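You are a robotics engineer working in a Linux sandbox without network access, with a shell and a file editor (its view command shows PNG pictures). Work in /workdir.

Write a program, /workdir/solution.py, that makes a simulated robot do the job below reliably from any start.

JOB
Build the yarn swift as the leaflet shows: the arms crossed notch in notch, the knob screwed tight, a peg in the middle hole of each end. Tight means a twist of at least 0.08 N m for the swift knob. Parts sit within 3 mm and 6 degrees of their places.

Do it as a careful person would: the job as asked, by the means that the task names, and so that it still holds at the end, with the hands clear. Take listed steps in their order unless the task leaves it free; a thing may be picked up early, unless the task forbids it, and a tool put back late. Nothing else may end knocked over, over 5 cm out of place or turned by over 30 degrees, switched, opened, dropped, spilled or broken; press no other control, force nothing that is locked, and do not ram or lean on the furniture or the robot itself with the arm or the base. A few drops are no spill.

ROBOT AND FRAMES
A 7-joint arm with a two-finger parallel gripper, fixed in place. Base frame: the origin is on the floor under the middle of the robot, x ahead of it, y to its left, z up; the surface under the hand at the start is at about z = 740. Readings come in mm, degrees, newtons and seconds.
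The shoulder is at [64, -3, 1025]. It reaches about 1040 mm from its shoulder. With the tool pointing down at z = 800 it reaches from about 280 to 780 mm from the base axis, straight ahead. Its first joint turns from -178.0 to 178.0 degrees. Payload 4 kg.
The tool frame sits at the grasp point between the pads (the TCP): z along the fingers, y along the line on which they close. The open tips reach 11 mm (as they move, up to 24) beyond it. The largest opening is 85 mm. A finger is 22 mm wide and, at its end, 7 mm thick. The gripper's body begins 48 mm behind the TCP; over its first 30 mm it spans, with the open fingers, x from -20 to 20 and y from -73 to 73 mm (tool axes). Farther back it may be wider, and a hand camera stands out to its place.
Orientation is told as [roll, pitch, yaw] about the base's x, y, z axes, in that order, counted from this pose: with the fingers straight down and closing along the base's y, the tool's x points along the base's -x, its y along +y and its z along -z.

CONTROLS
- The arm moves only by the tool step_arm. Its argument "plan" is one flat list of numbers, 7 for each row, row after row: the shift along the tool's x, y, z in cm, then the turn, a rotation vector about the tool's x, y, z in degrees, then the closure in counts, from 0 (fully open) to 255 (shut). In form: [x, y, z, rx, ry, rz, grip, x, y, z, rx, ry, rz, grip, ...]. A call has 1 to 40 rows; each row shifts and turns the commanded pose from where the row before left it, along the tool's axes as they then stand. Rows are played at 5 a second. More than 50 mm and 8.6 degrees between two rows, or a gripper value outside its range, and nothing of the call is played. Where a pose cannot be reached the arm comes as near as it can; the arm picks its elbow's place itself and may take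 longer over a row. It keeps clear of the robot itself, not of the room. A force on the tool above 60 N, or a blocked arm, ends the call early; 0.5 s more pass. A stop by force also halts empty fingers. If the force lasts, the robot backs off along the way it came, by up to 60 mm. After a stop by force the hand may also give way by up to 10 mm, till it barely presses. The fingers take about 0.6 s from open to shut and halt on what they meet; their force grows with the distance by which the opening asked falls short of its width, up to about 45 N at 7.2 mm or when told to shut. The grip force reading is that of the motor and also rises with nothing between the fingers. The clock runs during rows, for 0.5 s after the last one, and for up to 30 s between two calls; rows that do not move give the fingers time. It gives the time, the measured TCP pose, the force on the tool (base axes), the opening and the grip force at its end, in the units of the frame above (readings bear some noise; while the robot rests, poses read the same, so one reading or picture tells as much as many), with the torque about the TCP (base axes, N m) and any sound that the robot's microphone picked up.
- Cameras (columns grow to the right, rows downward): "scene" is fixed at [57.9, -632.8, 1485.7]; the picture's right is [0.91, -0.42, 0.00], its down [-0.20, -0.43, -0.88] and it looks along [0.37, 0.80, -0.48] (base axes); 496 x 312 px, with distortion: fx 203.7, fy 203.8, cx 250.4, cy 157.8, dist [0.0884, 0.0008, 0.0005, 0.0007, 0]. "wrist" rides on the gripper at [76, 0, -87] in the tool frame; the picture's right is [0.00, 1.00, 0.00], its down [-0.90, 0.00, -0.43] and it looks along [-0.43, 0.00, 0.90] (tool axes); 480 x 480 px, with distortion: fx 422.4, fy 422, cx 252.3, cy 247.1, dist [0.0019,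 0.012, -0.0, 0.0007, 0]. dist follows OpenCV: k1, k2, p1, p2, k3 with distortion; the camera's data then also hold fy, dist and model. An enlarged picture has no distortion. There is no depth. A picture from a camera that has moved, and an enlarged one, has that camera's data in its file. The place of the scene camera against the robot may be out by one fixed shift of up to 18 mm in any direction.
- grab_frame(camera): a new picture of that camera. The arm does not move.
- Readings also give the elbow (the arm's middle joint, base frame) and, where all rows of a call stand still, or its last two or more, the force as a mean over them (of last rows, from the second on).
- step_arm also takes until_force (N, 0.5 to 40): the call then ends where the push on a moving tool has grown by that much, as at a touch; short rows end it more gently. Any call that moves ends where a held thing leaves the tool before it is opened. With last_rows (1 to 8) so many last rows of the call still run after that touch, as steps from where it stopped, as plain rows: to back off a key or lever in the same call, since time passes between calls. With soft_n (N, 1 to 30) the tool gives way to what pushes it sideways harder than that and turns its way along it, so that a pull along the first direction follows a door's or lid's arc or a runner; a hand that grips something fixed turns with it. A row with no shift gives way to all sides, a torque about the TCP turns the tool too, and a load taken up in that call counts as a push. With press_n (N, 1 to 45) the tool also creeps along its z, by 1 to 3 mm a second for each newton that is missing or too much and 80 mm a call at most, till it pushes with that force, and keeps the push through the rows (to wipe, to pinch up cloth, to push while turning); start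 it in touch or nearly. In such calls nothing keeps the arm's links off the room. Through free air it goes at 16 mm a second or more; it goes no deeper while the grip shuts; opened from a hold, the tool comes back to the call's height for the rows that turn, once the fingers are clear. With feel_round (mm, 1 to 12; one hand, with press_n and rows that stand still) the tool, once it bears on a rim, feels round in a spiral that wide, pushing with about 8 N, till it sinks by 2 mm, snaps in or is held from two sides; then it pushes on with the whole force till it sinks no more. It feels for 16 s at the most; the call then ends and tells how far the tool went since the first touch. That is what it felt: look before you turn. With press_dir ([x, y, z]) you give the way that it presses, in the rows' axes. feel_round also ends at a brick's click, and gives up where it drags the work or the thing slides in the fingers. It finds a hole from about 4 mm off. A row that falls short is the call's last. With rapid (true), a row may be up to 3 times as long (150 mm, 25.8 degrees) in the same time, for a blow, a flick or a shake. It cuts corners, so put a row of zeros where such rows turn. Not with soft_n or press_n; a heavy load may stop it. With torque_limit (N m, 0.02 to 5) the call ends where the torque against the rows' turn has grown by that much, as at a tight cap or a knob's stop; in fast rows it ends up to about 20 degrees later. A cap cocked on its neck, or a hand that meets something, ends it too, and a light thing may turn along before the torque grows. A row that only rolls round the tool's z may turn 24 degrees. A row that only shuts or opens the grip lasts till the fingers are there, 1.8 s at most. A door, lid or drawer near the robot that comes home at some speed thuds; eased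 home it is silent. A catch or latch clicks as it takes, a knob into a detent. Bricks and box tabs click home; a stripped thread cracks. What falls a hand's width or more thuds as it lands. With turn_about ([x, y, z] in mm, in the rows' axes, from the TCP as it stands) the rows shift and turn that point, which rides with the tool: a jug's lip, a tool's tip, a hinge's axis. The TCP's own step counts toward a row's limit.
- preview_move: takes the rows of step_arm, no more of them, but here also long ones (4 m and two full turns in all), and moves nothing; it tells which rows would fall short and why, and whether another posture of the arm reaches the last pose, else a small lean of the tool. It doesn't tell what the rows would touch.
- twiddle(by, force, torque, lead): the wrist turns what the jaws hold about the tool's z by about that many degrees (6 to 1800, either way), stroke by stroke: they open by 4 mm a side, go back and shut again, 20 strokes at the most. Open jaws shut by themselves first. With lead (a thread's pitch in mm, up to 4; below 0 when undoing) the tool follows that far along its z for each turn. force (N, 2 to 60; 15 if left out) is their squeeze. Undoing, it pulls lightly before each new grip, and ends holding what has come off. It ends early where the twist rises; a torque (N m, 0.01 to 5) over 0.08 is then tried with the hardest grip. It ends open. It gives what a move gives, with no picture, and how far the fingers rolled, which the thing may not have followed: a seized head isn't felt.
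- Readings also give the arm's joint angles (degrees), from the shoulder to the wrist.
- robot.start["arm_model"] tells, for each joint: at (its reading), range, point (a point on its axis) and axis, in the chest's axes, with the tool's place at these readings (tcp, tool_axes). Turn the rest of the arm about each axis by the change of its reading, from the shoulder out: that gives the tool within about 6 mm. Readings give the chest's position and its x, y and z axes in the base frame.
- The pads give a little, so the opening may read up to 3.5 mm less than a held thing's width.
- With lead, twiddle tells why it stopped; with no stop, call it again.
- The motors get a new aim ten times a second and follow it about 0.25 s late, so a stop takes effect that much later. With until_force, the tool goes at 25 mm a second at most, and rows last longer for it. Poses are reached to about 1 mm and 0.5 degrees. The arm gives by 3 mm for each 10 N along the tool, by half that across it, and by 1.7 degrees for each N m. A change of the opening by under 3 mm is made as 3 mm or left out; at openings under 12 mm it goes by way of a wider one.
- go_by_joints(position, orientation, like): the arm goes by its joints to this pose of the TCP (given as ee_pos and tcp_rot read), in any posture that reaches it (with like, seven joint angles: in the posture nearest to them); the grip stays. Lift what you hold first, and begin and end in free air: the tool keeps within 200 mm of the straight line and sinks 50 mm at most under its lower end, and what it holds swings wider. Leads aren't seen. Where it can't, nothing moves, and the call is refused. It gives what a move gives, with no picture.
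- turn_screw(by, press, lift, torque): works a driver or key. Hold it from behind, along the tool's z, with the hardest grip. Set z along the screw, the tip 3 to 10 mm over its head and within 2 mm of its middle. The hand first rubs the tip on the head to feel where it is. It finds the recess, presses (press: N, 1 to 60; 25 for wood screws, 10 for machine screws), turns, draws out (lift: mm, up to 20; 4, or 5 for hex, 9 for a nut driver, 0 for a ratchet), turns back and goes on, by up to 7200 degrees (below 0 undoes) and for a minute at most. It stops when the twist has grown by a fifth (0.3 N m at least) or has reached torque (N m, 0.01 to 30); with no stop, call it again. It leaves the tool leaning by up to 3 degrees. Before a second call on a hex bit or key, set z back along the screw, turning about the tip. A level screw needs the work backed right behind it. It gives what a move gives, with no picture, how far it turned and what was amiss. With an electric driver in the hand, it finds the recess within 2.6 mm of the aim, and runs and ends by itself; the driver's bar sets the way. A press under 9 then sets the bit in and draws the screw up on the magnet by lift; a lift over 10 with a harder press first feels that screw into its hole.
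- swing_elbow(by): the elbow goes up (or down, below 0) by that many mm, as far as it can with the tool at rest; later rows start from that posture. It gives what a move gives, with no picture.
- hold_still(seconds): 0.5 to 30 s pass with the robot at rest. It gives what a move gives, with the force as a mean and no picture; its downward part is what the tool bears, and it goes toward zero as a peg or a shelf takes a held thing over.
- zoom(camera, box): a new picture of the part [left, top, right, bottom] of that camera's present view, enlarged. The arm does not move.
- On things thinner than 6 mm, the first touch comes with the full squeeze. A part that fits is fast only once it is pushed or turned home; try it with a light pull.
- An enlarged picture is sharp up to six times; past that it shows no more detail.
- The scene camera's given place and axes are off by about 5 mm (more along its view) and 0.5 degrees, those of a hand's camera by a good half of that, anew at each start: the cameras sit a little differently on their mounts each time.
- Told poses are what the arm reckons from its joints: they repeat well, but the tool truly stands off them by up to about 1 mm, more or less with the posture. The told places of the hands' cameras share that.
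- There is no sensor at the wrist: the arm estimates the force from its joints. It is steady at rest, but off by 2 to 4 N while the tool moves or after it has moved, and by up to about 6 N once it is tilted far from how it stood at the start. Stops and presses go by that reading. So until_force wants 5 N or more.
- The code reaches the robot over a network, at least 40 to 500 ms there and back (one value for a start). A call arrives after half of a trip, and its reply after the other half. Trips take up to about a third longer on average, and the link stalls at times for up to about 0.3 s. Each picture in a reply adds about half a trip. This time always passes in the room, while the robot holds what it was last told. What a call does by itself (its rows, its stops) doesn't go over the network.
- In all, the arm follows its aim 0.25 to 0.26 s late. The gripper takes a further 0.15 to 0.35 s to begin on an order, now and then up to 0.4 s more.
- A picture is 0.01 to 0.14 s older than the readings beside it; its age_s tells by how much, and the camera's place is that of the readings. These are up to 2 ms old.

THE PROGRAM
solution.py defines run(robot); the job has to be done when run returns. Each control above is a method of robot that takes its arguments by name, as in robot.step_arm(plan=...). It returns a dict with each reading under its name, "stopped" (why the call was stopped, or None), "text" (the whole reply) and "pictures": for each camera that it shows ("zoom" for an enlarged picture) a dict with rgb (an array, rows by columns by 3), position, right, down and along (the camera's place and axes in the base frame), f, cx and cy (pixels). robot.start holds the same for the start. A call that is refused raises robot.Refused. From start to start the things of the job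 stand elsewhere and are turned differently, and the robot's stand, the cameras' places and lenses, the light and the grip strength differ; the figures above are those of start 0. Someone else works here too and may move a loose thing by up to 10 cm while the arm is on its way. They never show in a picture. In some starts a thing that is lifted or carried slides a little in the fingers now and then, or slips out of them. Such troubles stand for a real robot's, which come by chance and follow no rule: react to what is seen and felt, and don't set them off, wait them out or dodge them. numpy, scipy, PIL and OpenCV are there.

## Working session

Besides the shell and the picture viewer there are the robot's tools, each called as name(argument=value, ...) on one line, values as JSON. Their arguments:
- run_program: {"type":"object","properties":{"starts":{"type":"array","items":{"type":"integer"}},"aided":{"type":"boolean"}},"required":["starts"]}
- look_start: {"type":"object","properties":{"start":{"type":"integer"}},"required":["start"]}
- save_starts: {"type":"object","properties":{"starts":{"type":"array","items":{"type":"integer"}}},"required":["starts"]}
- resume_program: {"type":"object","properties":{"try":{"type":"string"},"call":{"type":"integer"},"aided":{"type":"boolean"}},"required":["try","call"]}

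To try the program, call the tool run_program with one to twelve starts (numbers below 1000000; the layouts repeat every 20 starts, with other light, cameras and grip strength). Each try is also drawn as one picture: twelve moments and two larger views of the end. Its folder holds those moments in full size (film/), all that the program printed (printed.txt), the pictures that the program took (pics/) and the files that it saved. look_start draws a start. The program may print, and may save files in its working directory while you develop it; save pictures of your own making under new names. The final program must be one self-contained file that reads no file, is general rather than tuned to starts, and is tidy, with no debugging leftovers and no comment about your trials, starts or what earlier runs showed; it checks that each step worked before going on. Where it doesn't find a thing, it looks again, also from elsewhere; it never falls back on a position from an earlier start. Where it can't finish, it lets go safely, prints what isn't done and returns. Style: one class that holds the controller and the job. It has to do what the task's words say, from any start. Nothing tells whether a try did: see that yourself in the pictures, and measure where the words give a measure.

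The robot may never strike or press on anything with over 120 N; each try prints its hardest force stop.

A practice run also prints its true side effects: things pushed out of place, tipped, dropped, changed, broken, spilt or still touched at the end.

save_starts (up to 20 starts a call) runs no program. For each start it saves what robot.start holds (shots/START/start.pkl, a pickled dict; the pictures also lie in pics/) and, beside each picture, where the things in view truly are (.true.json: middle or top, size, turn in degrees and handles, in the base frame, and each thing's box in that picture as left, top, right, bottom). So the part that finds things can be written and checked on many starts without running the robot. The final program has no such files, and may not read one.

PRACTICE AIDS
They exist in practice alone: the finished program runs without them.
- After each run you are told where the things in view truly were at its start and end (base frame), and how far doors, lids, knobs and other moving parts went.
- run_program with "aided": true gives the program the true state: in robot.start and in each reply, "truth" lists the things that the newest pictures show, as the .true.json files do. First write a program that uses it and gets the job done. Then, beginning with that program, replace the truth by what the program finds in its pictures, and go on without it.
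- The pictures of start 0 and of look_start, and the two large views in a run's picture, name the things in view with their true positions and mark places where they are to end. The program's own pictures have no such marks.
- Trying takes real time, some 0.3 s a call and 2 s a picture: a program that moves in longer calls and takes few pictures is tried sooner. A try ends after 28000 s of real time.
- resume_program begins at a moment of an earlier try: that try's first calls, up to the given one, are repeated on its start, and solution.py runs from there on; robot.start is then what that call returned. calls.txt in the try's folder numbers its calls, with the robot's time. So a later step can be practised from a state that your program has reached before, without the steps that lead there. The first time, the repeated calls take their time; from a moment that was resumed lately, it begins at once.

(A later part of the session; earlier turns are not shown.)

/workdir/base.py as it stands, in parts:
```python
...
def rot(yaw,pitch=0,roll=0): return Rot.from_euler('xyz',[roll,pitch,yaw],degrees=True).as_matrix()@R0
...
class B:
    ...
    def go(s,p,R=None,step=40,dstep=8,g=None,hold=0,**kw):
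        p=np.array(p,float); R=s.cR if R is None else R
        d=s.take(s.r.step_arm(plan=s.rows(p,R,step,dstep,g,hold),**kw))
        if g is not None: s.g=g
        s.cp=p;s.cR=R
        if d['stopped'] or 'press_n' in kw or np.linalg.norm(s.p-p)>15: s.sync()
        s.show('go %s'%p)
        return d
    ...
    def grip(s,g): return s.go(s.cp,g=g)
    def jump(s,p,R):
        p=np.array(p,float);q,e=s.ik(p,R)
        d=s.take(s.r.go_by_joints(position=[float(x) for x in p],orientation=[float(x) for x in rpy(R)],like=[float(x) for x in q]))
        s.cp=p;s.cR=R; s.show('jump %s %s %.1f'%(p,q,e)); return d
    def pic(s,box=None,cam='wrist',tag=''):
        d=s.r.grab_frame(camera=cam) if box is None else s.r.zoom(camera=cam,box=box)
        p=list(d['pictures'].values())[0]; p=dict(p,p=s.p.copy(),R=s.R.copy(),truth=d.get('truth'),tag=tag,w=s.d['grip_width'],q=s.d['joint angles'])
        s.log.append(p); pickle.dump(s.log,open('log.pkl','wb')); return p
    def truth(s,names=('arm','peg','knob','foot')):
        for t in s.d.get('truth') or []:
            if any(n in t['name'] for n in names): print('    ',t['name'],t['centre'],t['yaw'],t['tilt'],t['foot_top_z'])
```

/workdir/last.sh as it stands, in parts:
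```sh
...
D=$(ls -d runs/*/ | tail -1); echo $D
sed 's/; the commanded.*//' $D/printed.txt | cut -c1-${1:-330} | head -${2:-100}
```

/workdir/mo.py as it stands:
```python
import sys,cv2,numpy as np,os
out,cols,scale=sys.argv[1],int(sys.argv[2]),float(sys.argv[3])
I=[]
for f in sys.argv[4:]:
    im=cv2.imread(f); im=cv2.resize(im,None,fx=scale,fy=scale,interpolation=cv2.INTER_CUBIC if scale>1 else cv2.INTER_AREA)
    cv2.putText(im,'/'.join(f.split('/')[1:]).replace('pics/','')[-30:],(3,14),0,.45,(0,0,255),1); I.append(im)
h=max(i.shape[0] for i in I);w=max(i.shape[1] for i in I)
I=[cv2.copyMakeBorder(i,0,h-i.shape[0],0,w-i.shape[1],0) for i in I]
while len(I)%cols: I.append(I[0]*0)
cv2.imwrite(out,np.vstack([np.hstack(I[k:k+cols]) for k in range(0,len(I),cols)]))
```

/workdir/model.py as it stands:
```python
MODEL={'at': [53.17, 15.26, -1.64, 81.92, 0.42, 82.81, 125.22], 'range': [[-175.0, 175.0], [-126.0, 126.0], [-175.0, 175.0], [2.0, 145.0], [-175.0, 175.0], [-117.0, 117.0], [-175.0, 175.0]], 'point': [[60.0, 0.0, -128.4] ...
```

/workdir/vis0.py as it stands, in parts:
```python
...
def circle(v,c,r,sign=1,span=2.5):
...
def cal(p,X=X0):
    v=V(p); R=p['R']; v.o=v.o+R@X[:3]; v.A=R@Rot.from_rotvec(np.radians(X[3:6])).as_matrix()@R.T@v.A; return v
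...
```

View /workdir/v/t1.png

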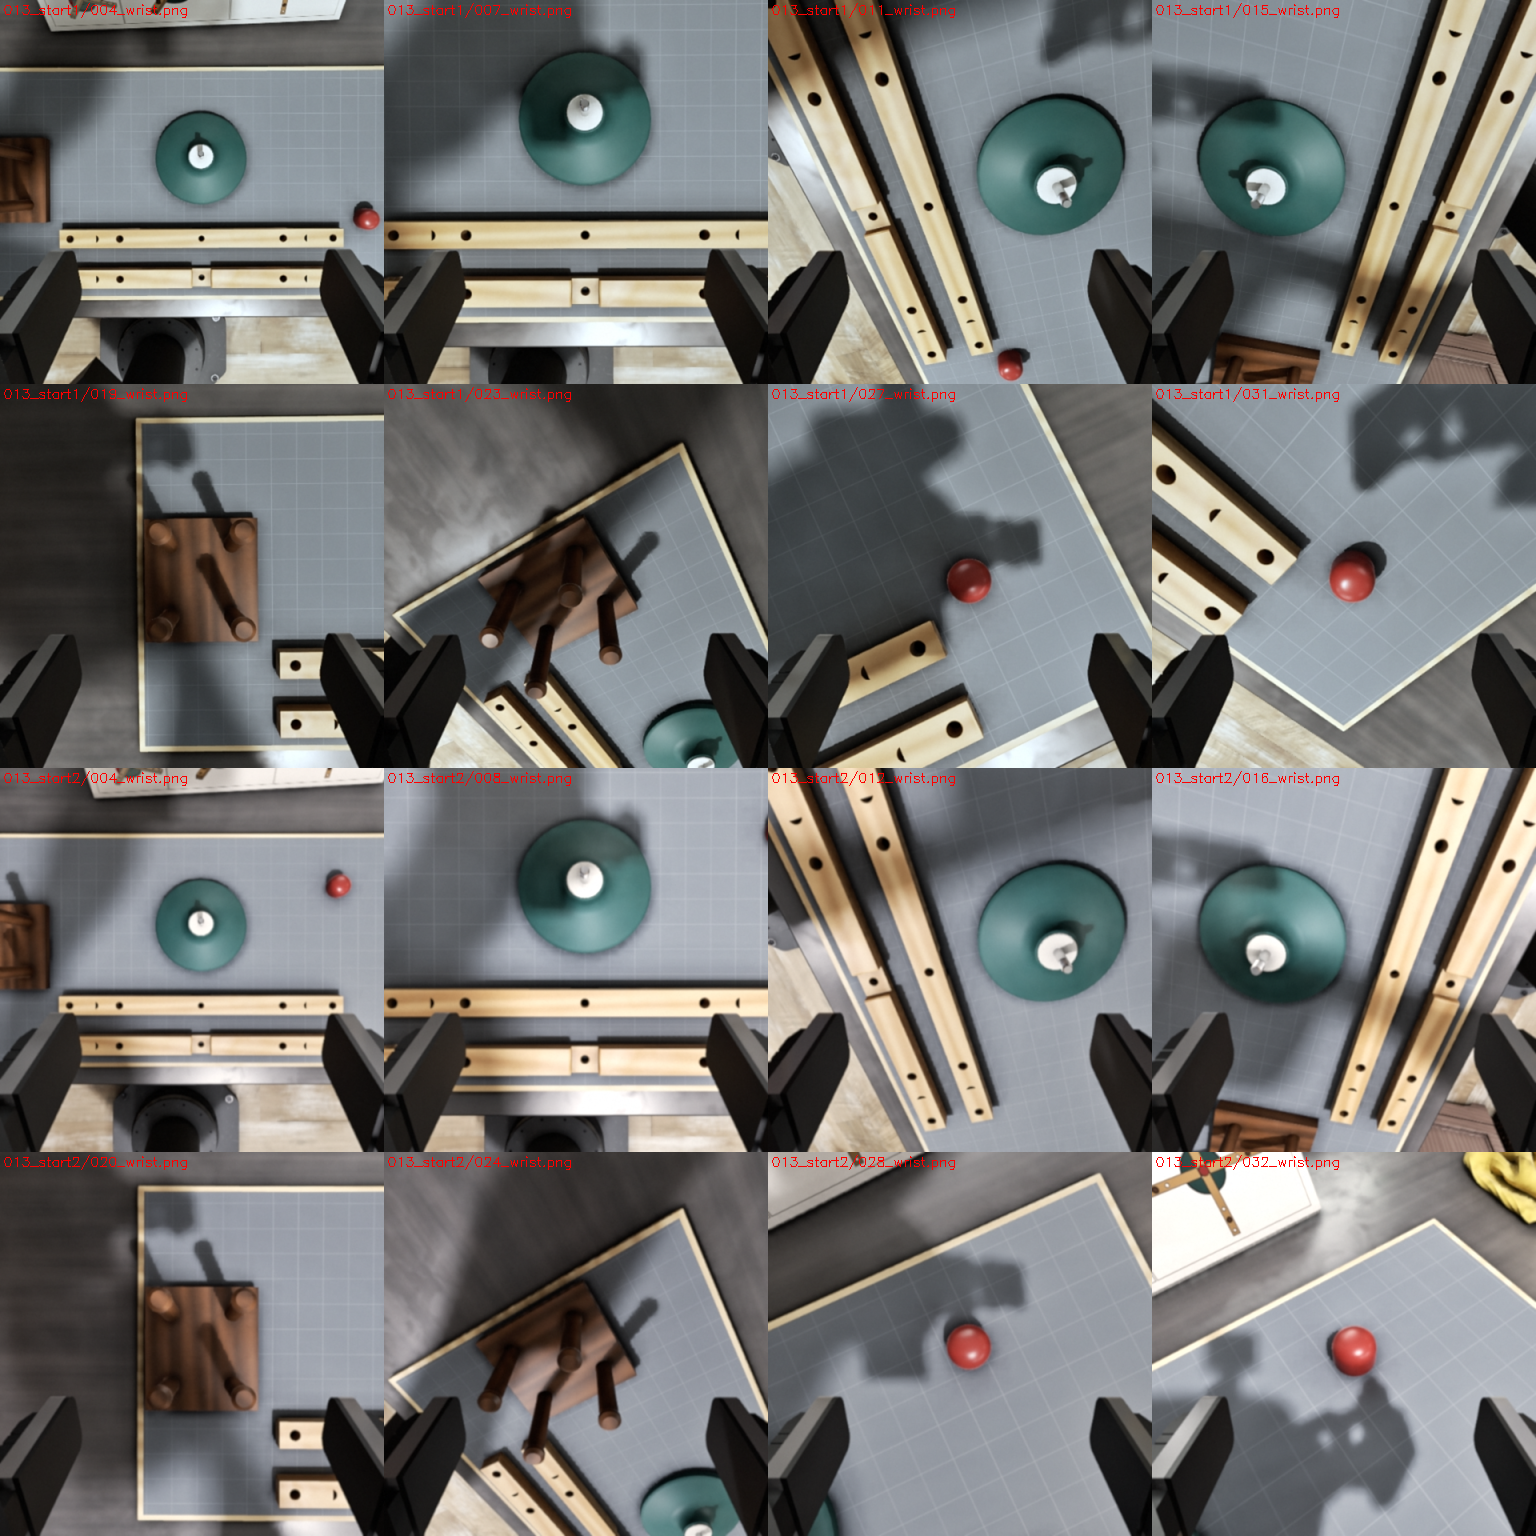

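View /workdir/v/t2.png

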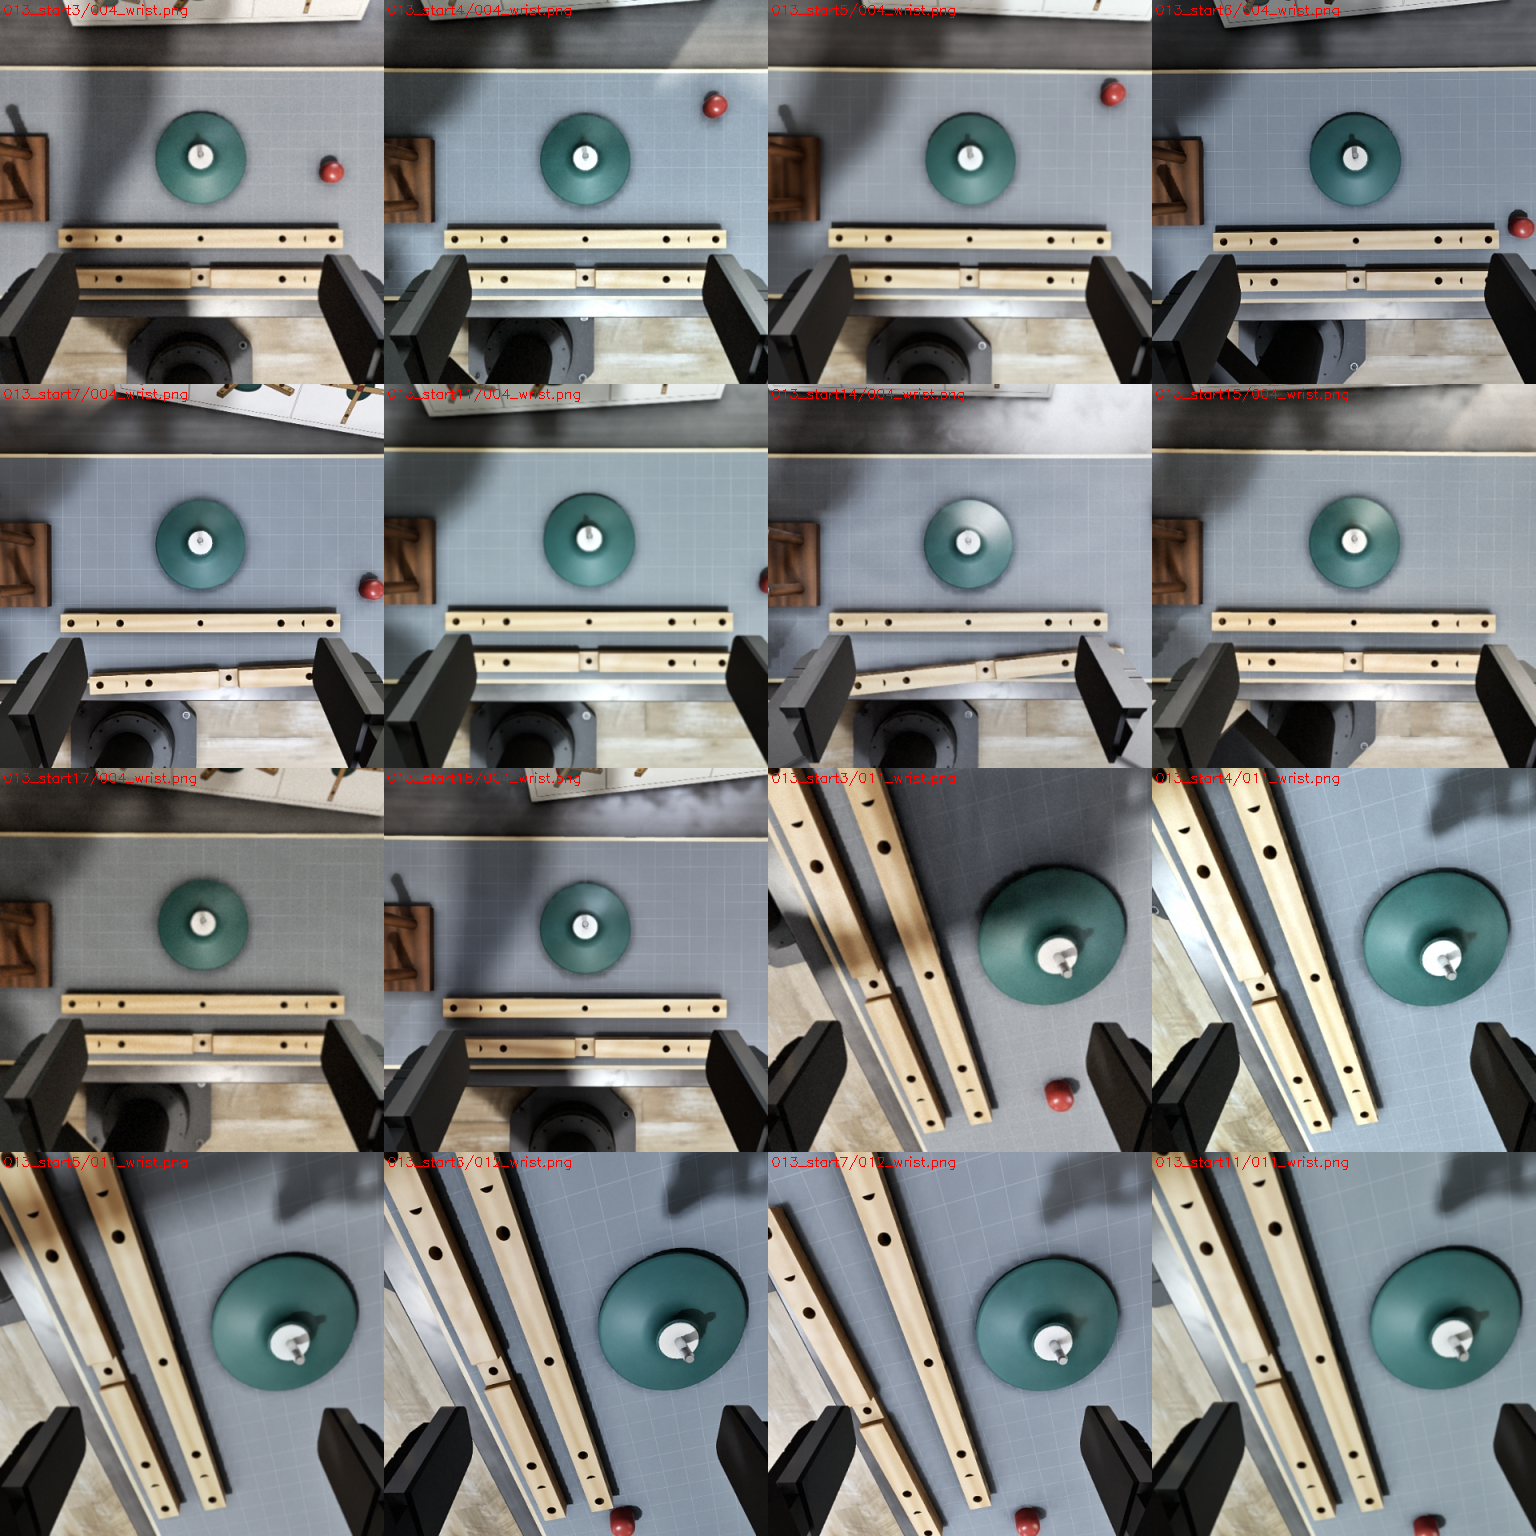

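```bash
cd /workdir; sed -n '/^def G/,$p' runs/011_start0/solution.py; tail -5 runs/009_start0/calls.txt; sed 's/; the commanded.*//' runs/011_start0/printed.txt | cut -c1-200 | head -40
```

```text
def G(w): return int(round(255*(1-w/85.)))
X=np.array([1.84,-0.1,-2.19,-0.41,0.06,0.27])
def cal(p):
    v=V(p); R=p['R']; v.o=v.o+R@X[:3]; v.A=R@Rot.from_rotvec(np.radians(X[3:6])).as_matrix()@R.T@v.A; return v
def run(robot):
    b=B(robot,MODEL); b.g=G(43)
    u=np.array([1,-1,0])/2**.5; v=np.array([1,1,0])/2**.5; Z=np.array([0,0,1.]); o=np.array([596.6,259.1,0]); ft=np.array([621.5,283.8,0])
    b.go(b.cp+Z*90,g=G(36))
    for (a,c),dr in (((-245,-30),v),((-305,-30),u)):
        pg=o+a*u+c*v; R=rot(-135,25)
        b.jump(pg+Z*900,R); b.pic(tag='peg'); b.pic([130,170,370,410])
        b.go(pg+Z*826,step=12,hold=2); b.pic([130,220,370,460]); b.grip(255); b.pic([130,220,370,460]); b.truth(['peg'])
        b.go(pg+Z*850,step=5,hold=2); b.go(pg+Z*945); b.pic([130,220,370,460]); b.truth(['peg'])
        h=ft+150*dr; R=rot(np.degrees(np.arctan2(h[1],h[0]-60))-180,25)
        b.jump(h+Z*945,R); b.go(h+Z*900-25*R[:,1],hold=2); p=b.pic(tag='holes'); b.pic([130,220,370,460])
        w=cal(p); H=[circle(w,ft+k*dr+Z*807,5.4,1,3) for k in (115,185)]; print(H); h=(H[0][0]+H[1][0])/2; h[2]=0
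        b.go(h+Z*888,step=10,hold=2);b.pic([130,220,370,460]); b.truth(['peg'])
        b.go(h+Z*866,step=2,until_force=5); b.go(b.cp,hold=3); b.pic([130,220,370,460]); b.truth()
        b.go(b.cp,hold=6,press_n=3); b.pic([130,220,370,460]); b.truth()
        b.grip(G(36)); b.go(b.cp+Z*70,hold=2); b.pic(); b.truth()
93 199.7 s zoom
94 258.3 s twiddle
95 258.4 s zoom
96 283.2 s twiddle
97 283.3 s zoom
go [621.  282.6 929.8] -> [620.8, 282.5, 930.1] [-0.4, 0.8, -150.3] F [0.4, 0.0, 1.1] T [-0.05, -0.19, 0.03] w 36.4 0.0 t 284.4 q [23.5, 49.0, -7.3, 52.7, 5.2, 77.8, 0.4] None {}
jump [402.15 411.13 900.  ] [ 51.71  25.82  -0.   109.38   8.23  20.13 -13.82] 0.0 -> [402.0, 411.1, 900.0] [0.1, 25.0, -134.9] F [1.4, -2.2, -0.2] T [0.14, 0.04, 0.3] w 36.4 0.1 t 288.1 q [50.8, 25.9
go [402.15 411.13 826.  ] -> [401.7, 411.0, 826.1] [0.1, 25.0, -135.0] F [-0.3, -1.5, -0.2] T [0.07, -0.06, 0.05] w 36.4 0.1 t 290.9 q [53.6, 34.2, 2.5, 113.6, 11.8, 7.6, -18.2] None {'mean force': [-
go [402.15 411.13 826.  ] -> [401.8, 411.0, 826.4] [0.1, 25.0, -135.0] F [-0.3, -1.5, 0.0] T [0.06, -0.1, 0.03] w 16.3 45.4 t 292.5 q [53.6, 34.2, 2.6, 113.6, 11.8, 7.6, -18.2] None {'mean force': [-0
     swift peg [402.0, 410.0, 802.0] -45.0 1 [750.0, 854.0]
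     swift peg [360.0, 452.0, 802.0] -45.0 0 [750.0, 854.0]
     swift peg [452.0, 459.0, 802.0] -45.0 0 [750.0, 854.0]
     swift peg [409.0, 502.0, 802.0] -45.0 0 [750.0, 854.0]
go [402.15 411.13 850.  ] -> [401.4, 410.9, 850.0] [0.1, 25.0, -135.0] F [-0.5, -0.8, -1.4] T [-0.11, -0.14, -0.02] w 16.3 44.6 t 294.7 q [52.7, 31.3, 1.2, 112.5, 11.5, 11.6, -17.6] None {'mean force'
go [402.15 411.13 945.  ] -> [401.6, 411.2, 945.5] [0.1, 24.9, -135.0] F [-0.4, -0.5, 0.6] T [-0.04, -0.12, 0.29] w 16.3 44.8 t 295.9 q [49.4, 21.6, -3.3, 105.6, 9.1, 28.3, -14.3] None {}
     swift peg [401.0, 411.0, 921.0] -45.0 1 [869.0, 973.0]
     swift peg [360.0, 452.0, 802.0] -45.0 0 [750.0, 854.0]
     swift peg [452.0, 459.0, 802.0] -45.0 0 [750.0, 854.0]
     swift peg [409.0, 502.0, 802.0] -45.0 0 [750.0, 854.0]
jump [727.57 389.87 945.  ] [30.15 52.33  0.   48.02 -0.07 54.65  0.16] 0.0 -> [727.7, 389.2, 944.6] [0.0, 24.9, -149.8] F [-0.1, -1.0, 1.4] T [0.05, 0.06, 0.04] w 16.3 45.1 t 299.4 q [29.6, 52.4, -1.
go [714.96 411.45 900.  ] -> [715.1, 411.0, 900.3] [0.0, 24.9, -149.8] F [-0.1, -2.2, 0.3] T [0.27, -0.2, 0.28] w 16.3 44.4 t 300.8 q [32.1, 54.3, -0.7, 52.2, 2.1, 48.6, -3.3] None {'mean force': [-0.
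[(array([701.18, 363.3 , 807.  ]), np.float64(6.25886489048417), np.float64(0.19294785722883478)), (array([752.22, 414.92, 807.  ]), np.float64(5.313916774065775), np.float64(0.07038330272557891))]
go [726.7  389.11 888.  ] -> [726.7, 389.5, 887.7] [0.0, 24.9, -149.9] F [0.4, -1.5, 0.0] T [0.29, -0.05, 0.2] w 16.3 44.6 t 302.9 q [29.6, 54.8, -1.5, 53.7, 1.8, 46.7, -1.0] None {'mean force': [0.17
     swift peg [726.0, 389.0, 864.0] -60.0 0 [812.0, 916.0]
     swift peg [360.0, 452.0, 802.0] -45.0 0 [750.0, 854.0]
     swift peg [452.0, 459.0, 802.0] -45.0 0 [750.0, 854.0]
     swift peg [409.0, 502.0, 802.0] -45.0 0 [750.0, 854.0]
go [726.7  389.11 866.  ] -> [727.2, 389.5, 866.5] [0.0, 24.9, -149.9] F [1.2, -1.9, 0.9] T [0.16, -0.04, 0.38] w 16.3 44.7 t 305.8 q [29.6, 56.0, -1.5, 55.0, 1.8, 44.0, -1.0] None {}
go [726.7  389.11 866.  ] -> [727.1, 389.5, 866.5] [0.0, 24.9, -149.9] F [0.8, -2.0, 1.1] T [0.15, 0.01, 0.34] w 16.3 44.9 t 307.3 q [29.6, 56.0, -1.5, 55.0, 1.8, 44.0, -1.0] None {'mean force': [1.1,
     swift arm [621.0, 282.0, 798.0] -45.0 0 [789.0, 807.0]
     swift arm [621.0, 282.0, 798.0] -135.0 179 [785.0, 812.0]
     swift peg [727.0, 389.0, 842.0] -60.0 0 [790.0, 894.0]
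     swift peg [360.0, 452.0, 802.0] -45.0 0 [750.0, 854.0]
     swift peg [452.0, 459.0, 802.0] -45.0 0 [750.0, 854.0]
     swift peg [409.0, 502.0, 802.0] -45.0 0 [750.0, 854.0]
     swift knob [622.0, 283.0, 822.0] -40.0 0 [809.0, 835.0]
     swift foot [622.0, 283.0, 785.0] -45.0 0 [749.0, 821.0]
go [726.7  389.11 866.  ] -> [728.2, 390.0, 862.8] [0.1, 24.6, -149.8] F [-0.4, -2.8, 1.6] T [-0.16, 0.19, 0.17] w 16.3 44.6 t 309.4 q [29.7, 56.7, -1.4, 54.1, 1.9, 44.6, -1.1] None {'mean force': [0.
     swift arm [621.0, 283.0, 798.0] -45.0 0 [789.0, 807.0]
     swift arm [622.0, 283.0, 799.0] -135.0 177 [780.0, 818.0]
     swift peg [728.0, 390.0, 839.0] -60.0 1 [787.0, 891.0]
     swift peg [360.0, 452.0, 802.0] -45.0 0 [750.0, 854.0]
     swift peg [452.0, 459.0, 802.0] -45.0 0 [750.0, 854.0]
     swift peg [409.0, 502.0, 802.0] -45.0 0 [750.0, 854.0]
     swift knob [622.0, 283.0, 822.0] -40.0 0 [809.0, 835.0]
```

```bash
cd /workdir; { cat base.py vis0.py model.py; cat <<'EOF'
def G(w): return int(round(255*(1-w/85.)))
def run(robot):
    b=B(robot,MODEL); b.g=G(43)
    u=np.array([1,-1,0])/2**.5; v=np.array([1,1,0])/2**.5; Z=np.array([0,0,1.]); o=np.array([596.6,259.1,0]); ft=np.array([621.5,283.8,0])
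    b.go(b.cp+Z*90,g=G(36))
    def arms(): b.pic(); b.truth(['arm','peg'])
    for (a,c),dr,yaw in (((-245,-30),u,None),((-305,-30),-u,None),((-245,40),v,None),((-305,40),-v,None)):
        pg=o+a*u+c*v; R=rot(-135,25)
        b.jump(pg+Z*900,R)
        b.go(pg+Z*826,step=12,hold=2); b.grip(255)
        b.go(pg+Z*850,step=5,hold=2); b.go(pg+Z*1000); b.pic([130,220,370,460])
        h=ft+150*dr; R=rot(np.degrees(np.arctan2(h[1],h[0]-60))-180,25)
        b.jump(h+Z*1000,R); b.go(h+Z*910-25*R[:,1],hold=2); p=b.pic(tag='holes'); b.truth(['arm'])
        w=cal(p)
        T=[t for t in p['truth'] if 'arm' in t['name']]
        H=[circle(w,ft+k*dr+Z*807,5.4,1,4) for k in (115,185)]; print(H); 
        h=(H[0][0]+H[1][0])/2; h[2]=0
        b.go(h+Z*888,step=10,hold=2)
        b.go(h+Z*870,step=2,until_force=5); b.go(b.cp,hold=3); b.pic([130,220,370,460]); b.truth(['arm','peg'])
        b.grip(G(21)); b.pic([130,220,370,460]); b.truth(['arm','peg'])
        b.grip(G(40)); b.go(b.cp+Z*70,hold=2); arms()
    b.go(b.cp+Z*100,hold=2); arms()
EOF
} > solution.py
```

```text
(no output)
```

resume_program(try="009_start0", call=96, aided=true)

```text
start 0: the program ran to its end; ended at 390 s after 75 calls; force stops 0; side effects: swift peg on the floor; picture: runs/014_start0/film.png
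truly, at the start (base frame, mm): swift arm middle [501.0, 162.0, 758.0], turned -45.0 degrees; swift arm middle [542.0, 202.0, 758.0], turned -45.0 degrees; swift peg middle [402.0, 410.0, 802.0], turned -45.0 degrees; swift peg middle [360.0, 452.0, 802.0], turned -45.0 degrees; swift peg middle [452.0, 459.0, 802.0], turned -45.0 degrees; swift peg middle [409.0, 502.0, 802.0], turned -45.0 degrees; swift knob middle [800.0, 159.0, 762.0], turned -144.0 degrees; yarn swift project board middle [597.0, 258.0, 752.0], turned -45.0 degrees
truly, at the end (base frame, mm): swift arm middle [621.0, 283.0, 798.0], turned -47.0 degrees; swift arm middle [622.0, 283.0, 798.0], turned -135.0 degrees; swift peg middle [499.0, 539.0, 757.0], turned 116.0 degrees; swift peg middle [728.0, 388.0, 845.0], turned -122.0 degrees; swift peg middle [515.0, 177.0, 845.0], turned -68.0 degrees; swift knob middle [622.0, 283.0, 822.0], turned -39.0 degrees; yarn swift project board middle [597.0, 258.0, 752.0], turned -45.0 degrees; swift foot middle [622.0, 283.0, 785.0], turned -45.0 degrees
3, 870.5] [0.0, 25.1, -158.7] F [0.2, -1.0, 1.0] T [0.06, -0.01, 0.32] w 16.3 45.0 t 383.6 q [21.0, 24.7, -0.3, 119.9, 0.5, 10.4, -0.4] None {'mean force': [0.08, -1.05, 1.02]}
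     swift arm [621.0, 283.0, 798.0] -47.0 0 [789.0, 807.0]
     swift arm [622.0, 283.0, 798.0] -135.0 180 [789.0, 807.0]
     swift peg [-50.0, -546.0, 8.0] 134.0 90 [-2.0, 19.0]
     swift peg [499.0, 539.0, 757.0] 116.0 90 [747.0, 767.0]
     swift peg [728.0, 388.0, 845.0] -122.0 0 [793.0, 897.0]
     swift peg [515.0, 178.0, 846.0] -69.0 1 [794.0, 899.0]
go [514.77 178.62 870.  ] -> [515.5, 178.3, 870.5] [0.0, 25.1, -158.7] F [0.2, -0.7, 1.1] T [0.03, -0.01, 0.3] w 21.1 0.0 t 384.9 q [21.0, 24.7, -0.3, 119.9, 0.5, 10.4, -0.4] None {'mean force': [0.04, -1.04, 1.09]}
     swift arm [621.0, 283.0, 798.0] -47.0 0 [789.0, 807.0]
     swift arm [622.0, 283.0, 798.0] -135.0 180 [789.0, 807.0]
     swift peg [-50.0, -546.0, 8.0] 134.0 90 [-2.0, 19.0]
     swift peg [499.0, 539.0, 757.0] 116.0 90 [747.0, 767.0]
     swift peg [728.0, 388.0, 845.0] -122.0 0 [793.0, 897.0]
     swift peg [514.0, 178.0, 845.0] -68.0 1 [793.0, 897.0]
go [514.77 178.62 870.  ] -> [515.5, 178.3, 870.5] [0.0, 25.1, -158.7] F [0.1, -1.1, 1.1] T [0.07, -0.01, 0.32] w 40.0 0.0 t 386.3 q [21.0, 24.7, -0.3, 119.9, 0.5, 10.4, -0.4] None {'mean force': [0.06, -1.04, 1.15]}
go [514.77 178.62 940.  ] -> [515.0, 178.8, 940.5] [0.0, 25.1, -158.7] F [0.8, -1.1, 0.2] T [0.13, 0.06, 0.15] w 40.0 0.1 t 387.7 q [20.9, 16.7, -0.5, 114.4, 0.4, 23.8, -0.4] None {'mean force': [0.59, -1.05, 0.71]}
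     swift arm [621.0, 283.0, 798.0] -47.0 0 [789.0, 807.0]
     swift arm [622.0, 283.0, 798.0] -135.0 180 [789.0, 807.0]
     swift peg [-50.0, -546.0, 8.0] 134.0 90 [-2.0, 19.0]
     swift peg [499.0, 539.0, 757.0] 116.0 90 [747.0, 767.0]
     swift peg [728.0, 388.0, 845.0] -122.0 0 [793.0, 897.0]
     swift peg [515.0, 177.0, 845.0] -68.0 0 [793.0, 897.0]
go [ 514.77  178.62 1040.  ] -> [515.2, 178.2, 1040.6] [0.0, 25.1, -158.7] F [-0.2, -1.7, 0.7] T [0.05, -0.03, 0.16] w 40.0 0.1 t 389.5 q [20.4, 9.2, -0.9, 103.1, 0.2, 42.6, -0.1] None {'mean force': [-0.33, -1.78, 1.04]}
     swift arm [621.0, 283.0, 798.0] -47.0 0 [789.0, 807.0]
     swift arm [622.0, 283.0, 798.0] -135.0 180 [789.0, 807.0]
     swift peg [-50.0, -546.0, 8.0] 134.0 90 [-2.0, 19.0]
     swift peg [499.0, 539.0, 757.0] 116.0 90 [747.0, 767.0]
     swift peg [728.0, 388.0, 845.0] -122.0 0 [793.0, 897.0]
     swift peg [515.0, 177.0, 845.0] -68.0 0 [793.0, 897.0]
```

```bash
cd /workdir; sed 's/; the commanded.*//; s/ T \[[^]]*\]//; s/ q \[[^]]*\]//' runs/014_start0/printed.txt | cut -c1-170 | grep -v '802.0\] -45.0 0' | head -75
```

```text
go [621.  282.6 929.8] -> [620.8, 282.5, 930.1] [-0.4, 0.8, -150.3] F [0.4, 0.0, 1.1] w 36.4 0.0 t 284.4 None {}
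jump [402.15 411.13 900.  ] [ 51.71  25.82  -0.   109.38   8.23  20.13 -13.82] 0.0 -> [401.8, 411.1, 900.4] [0.3, 25.1, -135.1] F [0.9, -2.0, -0.1] w 36.4 0.1 t 288.1 Non
go [402.15 411.13 826.  ] -> [402.3, 410.8, 826.1] [0.3, 25.0, -135.1] F [-0.7, -1.3, 0.1] w 36.4 0.0 t 290.5 None {'mean force': [-0.59, -1.22, -0.2]}
go [402.15 411.13 826.  ] -> [402.3, 410.8, 826.3] [0.3, 25.1, -135.1] F [-0.5, -1.2, 0.2] w 16.3 44.4 t 292.0 None {'mean force': [-0.63, -1.3, 0.05]}
go [402.15 411.13 850.  ] -> [401.7, 410.4, 849.9] [0.3, 25.1, -135.1] F [-0.5, -0.7, -1.1] w 16.3 45.3 t 294.0 None {'mean force': [-0.58, -0.87, -0.98]}
go [ 402.15  411.13 1000.  ] -> [401.5, 410.5, 999.1] [0.3, 25.1, -135.1] F [-0.3, -1.0, -1.0] w 16.3 44.5 t 296.1 None {}
jump [ 727.57  177.73 1000.  ] [14.76 37.42  0.   67.05 -0.08 50.53  0.19] 0.0 -> [727.0, 178.4, 1000.7] [0.0, 25.1, -165.0] F [0.0, -0.9, 0.5] w 16.3 44.8 t 299.4 None {
go [721.13 201.89 910.  ] -> [721.6, 201.7, 910.2] [0.0, 25.1, -165.0] F [0.8, -0.8, 0.3] w 16.3 44.8 t 301.8 None {'mean force': [0.35, -0.9, 0.5]}
     swift arm [622.0, 283.0, 798.0] -45.0 0 [789.0, 807.0]
     swift arm [622.0, 283.0, 798.0] -135.0 180 [789.0, 807.0]
[(array([704.32, 204.3 , 807.  ]), np.float64(6.595802097389914), np.float64(0.45486650611996726)), (array([752.2, 153.8, 807. ]), np.float64(5.394646681384522), np.float
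go [728.26 179.05 888.  ] -> [728.5, 179.0, 888.1] [0.0, 25.1, -165.0] F [0.3, -0.8, 1.1] w 16.3 44.9 t 303.9 None {'mean force': [0.32, -0.74, 0.9]}
go [728.26 179.05 870.  ] -> [728.8, 178.9, 870.1] [0.0, 25.1, -165.0] F [0.0, -1.8, 1.5] w 16.3 45.1 t 306.3 None {}
go [728.26 179.05 870.  ] -> [728.9, 178.9, 870.0] [0.0, 25.1, -165.0] F [0.0, -1.7, 1.4] w 16.3 44.5 t 307.8 None {'mean force': [-0.03, -1.83, 1.57]}
     swift arm [622.0, 283.0, 798.0] -45.0 0 [789.0, 807.0]
     swift arm [622.0, 283.0, 798.0] -135.0 180 [789.0, 807.0]
     swift peg [728.0, 179.0, 846.0] -75.0 1 [794.0, 898.0]
go [728.26 179.05 870.  ] -> [728.9, 178.9, 870.0] [0.0, 25.1, -165.0] F [-0.2, -1.7, 1.8] w 20.8 0.1 t 309.2 None {'mean force': [-0.07, -1.79, 1.68]}
     swift arm [622.0, 283.0, 798.0] -45.0 0 [789.0, 807.0]
     swift arm [622.0, 283.0, 798.0] -135.0 180 [789.0, 807.0]
     swift peg [728.0, 178.0, 845.0] -75.0 1 [793.0, 897.0]
go [728.26 179.05 870.  ] -> [728.9, 178.9, 870.0] [0.0, 25.1, -165.0] F [-0.1, -1.9, 1.7] w 40.0 0.0 t 310.6 None {'mean force': [-0.07, -1.76, 1.75]}
go [728.26 179.05 940.  ] -> [728.2, 179.2, 940.6] [0.0, 25.1, -165.0] F [-1.6, -2.1, 0.7] w 40.0 0.1 t 312.0 None {'mean force': [-1.15, -2.1, 1.05]}
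     swift arm [622.0, 283.0, 798.0] -45.0 0 [789.0, 807.0]
     swift arm [622.0, 283.0, 798.0] -135.0 180 [789.0, 807.0]
     swift peg [728.0, 178.0, 845.0] -75.0 0 [793.0, 897.0]
jump [359.72 453.55 900.  ] [ 59.94  26.99   0.   107.22  16.62  22.38 -29.02] 0.0 -> [359.8, 454.1, 900.6] [0.2, 25.0, -134.9] F [0.3, -1.4, 0.6] w 40.0 0.1 t 315.0 None
go [359.72 453.55 826.  ] -> [359.8, 453.5, 826.1] [0.2, 25.0, -135.0] F [-0.7, -1.2, 0.7] w 40.0 0.1 t 317.4 None {'mean force': [-0.7, -1.12, 0.43]}
go [359.72 453.55 826.  ] -> [359.7, 453.5, 826.1] [0.2, 25.0, -135.0] F [-0.9, -1.2, 0.6] w 16.3 44.9 t 318.8 None {'mean force': [-0.78, -1.2, 0.62]}
go [359.72 453.55 850.  ] -> [359.7, 453.5, 850.1] [0.2, 25.0, -135.0] F [-1.1, -1.3, -0.8] w 16.3 45.3 t 320.8 None {'mean force': [-1.12, -1.17, -0.68]}
go [ 359.72  453.55 1000.  ] -> [359.5, 453.3, 999.2] [0.2, 25.0, -135.0] F [-0.6, -1.4, -0.3] w 16.3 44.9 t 322.9 None {}
jump [ 515.43  389.87 1000.  ] [40.38 25.34 -0.   88.01 -0.12 41.64  0.26] 0.0 -> [515.7, 390.1, 999.3] [0.2, 25.0, -139.3] F [-1.0, -0.3, -1.0] w 16.3 45.1 t 325.1 None 
go [499.18 408.86 910.  ] -> [499.5, 408.7, 909.8] [0.2, 25.0, -139.2] F [-1.0, -0.8, -0.6] w 16.3 44.5 t 327.5 None {'mean force': [-1.1, -0.38, -0.56]}
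     swift arm [622.0, 283.0, 798.0] -45.0 0 [789.0, 807.0]
     swift arm [622.0, 283.0, 798.0] -135.0 180 [789.0, 807.0]
[(array([539.39, 365.05, 807.  ]), np.float64(5.383470315308004), np.float64(0.0641171577923152)), (array([490.59, 414.29, 807.  ]), np.float64(4.509814995799856), np.flo
go [514.99 389.67 888.  ] -> [514.9, 389.7, 888.3] [0.2, 25.0, -139.2] F [-1.3, -0.9, 0.1] w 16.3 44.5 t 329.5 None {'mean force': [-1.1, -0.95, 0.16]}
go [514.99 389.67 870.  ] -> [515.1, 390.1, 869.7] [0.2, 25.0, -139.2] F [-0.7, -2.9, -0.2] w 16.3 45.3 t 331.9 None {}
go [514.99 389.67 870.  ] -> [515.1, 390.1, 870.1] [0.2, 25.0, -139.2] F [-0.7, -2.8, 0.1] w 16.3 45.2 t 333.3 None {'mean force': [-0.68, -2.86, 0.0]}
     swift arm [622.0, 283.0, 798.0] -45.0 0 [789.0, 807.0]
     swift arm [622.0, 283.0, 798.0] -135.0 180 [789.0, 807.0]
     swift peg [728.0, 178.0, 845.0] -75.0 0 [793.0, 897.0]
     swift peg [514.0, 389.0, 846.0] -50.0 1 [794.0, 899.0]
go [514.99 389.67 870.  ] -> [515.1, 390.1, 870.1] [0.2, 25.0, -139.2] F [-0.7, -3.0, 0.2] w 20.8 0.0 t 335.0 None {'mean force': [-0.62, -2.85, 0.12]}
     swift arm [622.0, 283.0, 798.0] -45.0 0 [789.0, 807.0]
     swift arm [622.0, 283.0, 798.0] -135.0 180 [789.0, 807.0]
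     swift peg [728.0, 178.0, 845.0] -75.0 0 [793.0, 897.0]
     swift peg [515.0, 389.0, 845.0] -50.0 0 [793.0, 897.0]
go [514.99 389.67 870.  ] -> [515.1, 390.1, 870.1] [0.2, 25.0, -139.3] F [-0.5, -2.9, 0.1] w 40.0 0.0 t 336.6 None {'mean force': [-0.59, -2.83, 0.17]}
go [514.99 389.67 940.  ] -> [515.6, 389.8, 940.7] [0.2, 25.0, -139.3] F [-0.5, -1.7, -0.7] w 40.0 0.0 t 338.0 None {'mean force': [-0.76, -1.61, 0.02]}
     swift arm [622.0, 283.0, 798.0] -45.0 0 [789.0, 807.0]
     swift arm [622.0, 283.0, 798.0] -135.0 180 [789.0, 807.0]
     swift peg [728.0, 178.0, 845.0] -75.0 0 [793.0, 897.0]
     swift peg [515.0, 389.0, 845.0] -50.0 0 [793.0, 897.0]
jump [451.64 460.63 900.  ] [ 50.72  33.04  -0.    95.78   5.43  26.39 -10.05] 0.0 -> [451.6, 461.0, 899.7] [0.0, 24.8, -135.2] F [-0.4, -1.4, 0.7] w 40.0 0.1 t 339.5 Non
go [451.64 460.63 826.  ] -> [451.8, 460.9, 826.1] [-0.1, 24.8, -135.3] F [0.8, -1.2, 0.9] w 40.0 0.1 t 341.9 None {'mean force': [0.73, -1.34, 0.84]}
go [451.64 460.63 826.  ] -> [451.8, 460.8, 826.0] [-0.1, 24.8, -135.3] F [0.6, -1.2, 0.7] w 16.3 44.4 t 343.1 None {'mean force': [0.63, -1.31, 0.79]}
go [451.64 460.63 850.  ] -> [450.9, 460.4, 850.5] [-0.1, 24.8, -135.3] F [0.2, -0.5, -0.2] w 16.3 44.9 t 345.1 None {'mean force': [0.02, -0.31, -0.19]}
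go [ 451.64  460.63 1000.  ] -> [451.2, 460.2, 1000.5] [-0.1, 24.8, -135.2] F [-1.8, -1.4, -1.4] w 16.3 44.6 t 346.7 None {}
jump [ 727.57  389.87 1000.  ] [30.15 51.22 -0.   40.21 -0.06 63.57  0.15] 0.0 -> [727.6, 389.9, 1000.2] [-0.1, 24.9, -149.5] F [-1.2, -0.8, 0.5] w 16.3 44.4 t 349.9 None
go [714.96 411.45 910.  ] -> [714.4, 411.0, 909.5] [-0.1, 24.9, -149.5] F [-0.6, -0.6, 1.8] w 16.3 44.9 t 351.5 None {'mean force': [-0.42, -0.64, 0.91]}
     swift arm [622.0, 283.0, 798.0] -45.0 0 [789.0, 807.0]
     swift arm [622.0, 283.0, 798.0] -135.0 180 [789.0, 807.0]
[(array([703.21, 364.92, 807.  ]), np.float64(5.278667447473571), np.float64(0.46545890019150526)), (array([751.78, 415.36, 807.  ]), np.float64(5.327333070241123), np.fl
go [727.49 390.14 888.  ] -> [727.9, 389.5, 887.9] [-0.1, 24.9, -149.5] F [-0.9, -0.8, 1.2] w 16.3 44.5 t 353.6 None {'mean force': [-0.9, -0.92, 0.94]}
go [727.49 390.14 870.  ] -> [728.1, 389.5, 870.1] [-0.1, 24.9, -149.5] F [0.3, -1.1, 1.2] w 16.3 44.8 t 356.0 None {}
go [727.49 390.14 870.  ] -> [728.1, 389.6, 870.5] [-0.1, 24.9, -149.5] F [0.1, -1.0, 1.3] w 16.3 44.6 t 357.4 None {'mean force': [0.28, -1.03, 1.08]}
     swift arm [622.0, 283.0, 798.0] -45.0 0 [789.0, 807.0]
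     swift arm [622.0, 283.0, 798.0] -135.0 180 [789.0, 807.0]
     swift peg [728.0, 178.0, 845.0] -75.0 0 [793.0, 897.0]
     swift peg [515.0, 389.0, 845.0] -50.0 0 [793.0, 897.0]
     swift peg [727.0, 389.0, 847.0] -60.0 1 [794.0, 899.0]
go [727.49 390.14 870.  ] -> [728.2, 389.6, 870.5] [-0.1, 24.9, -149.5] F [0.4, -1.0, 1.2] w 20.8 0.0 t 358.9 None {'mean force': [0.32, -1.03, 1.17]}
     swift arm [621.0, 283.0, 798.0] -47.0 1 [787.0, 809.0]
     swift arm [622.0, 283.0, 798.0] -135.0 179 [786.0, 810.0]
```

```bash
cd /workdir; ls runs/014_start0/pics/*.png | tail -26 | head -16 | xargs python mo.py v/t1.png 4 0.8
```

```text
(no output)
```

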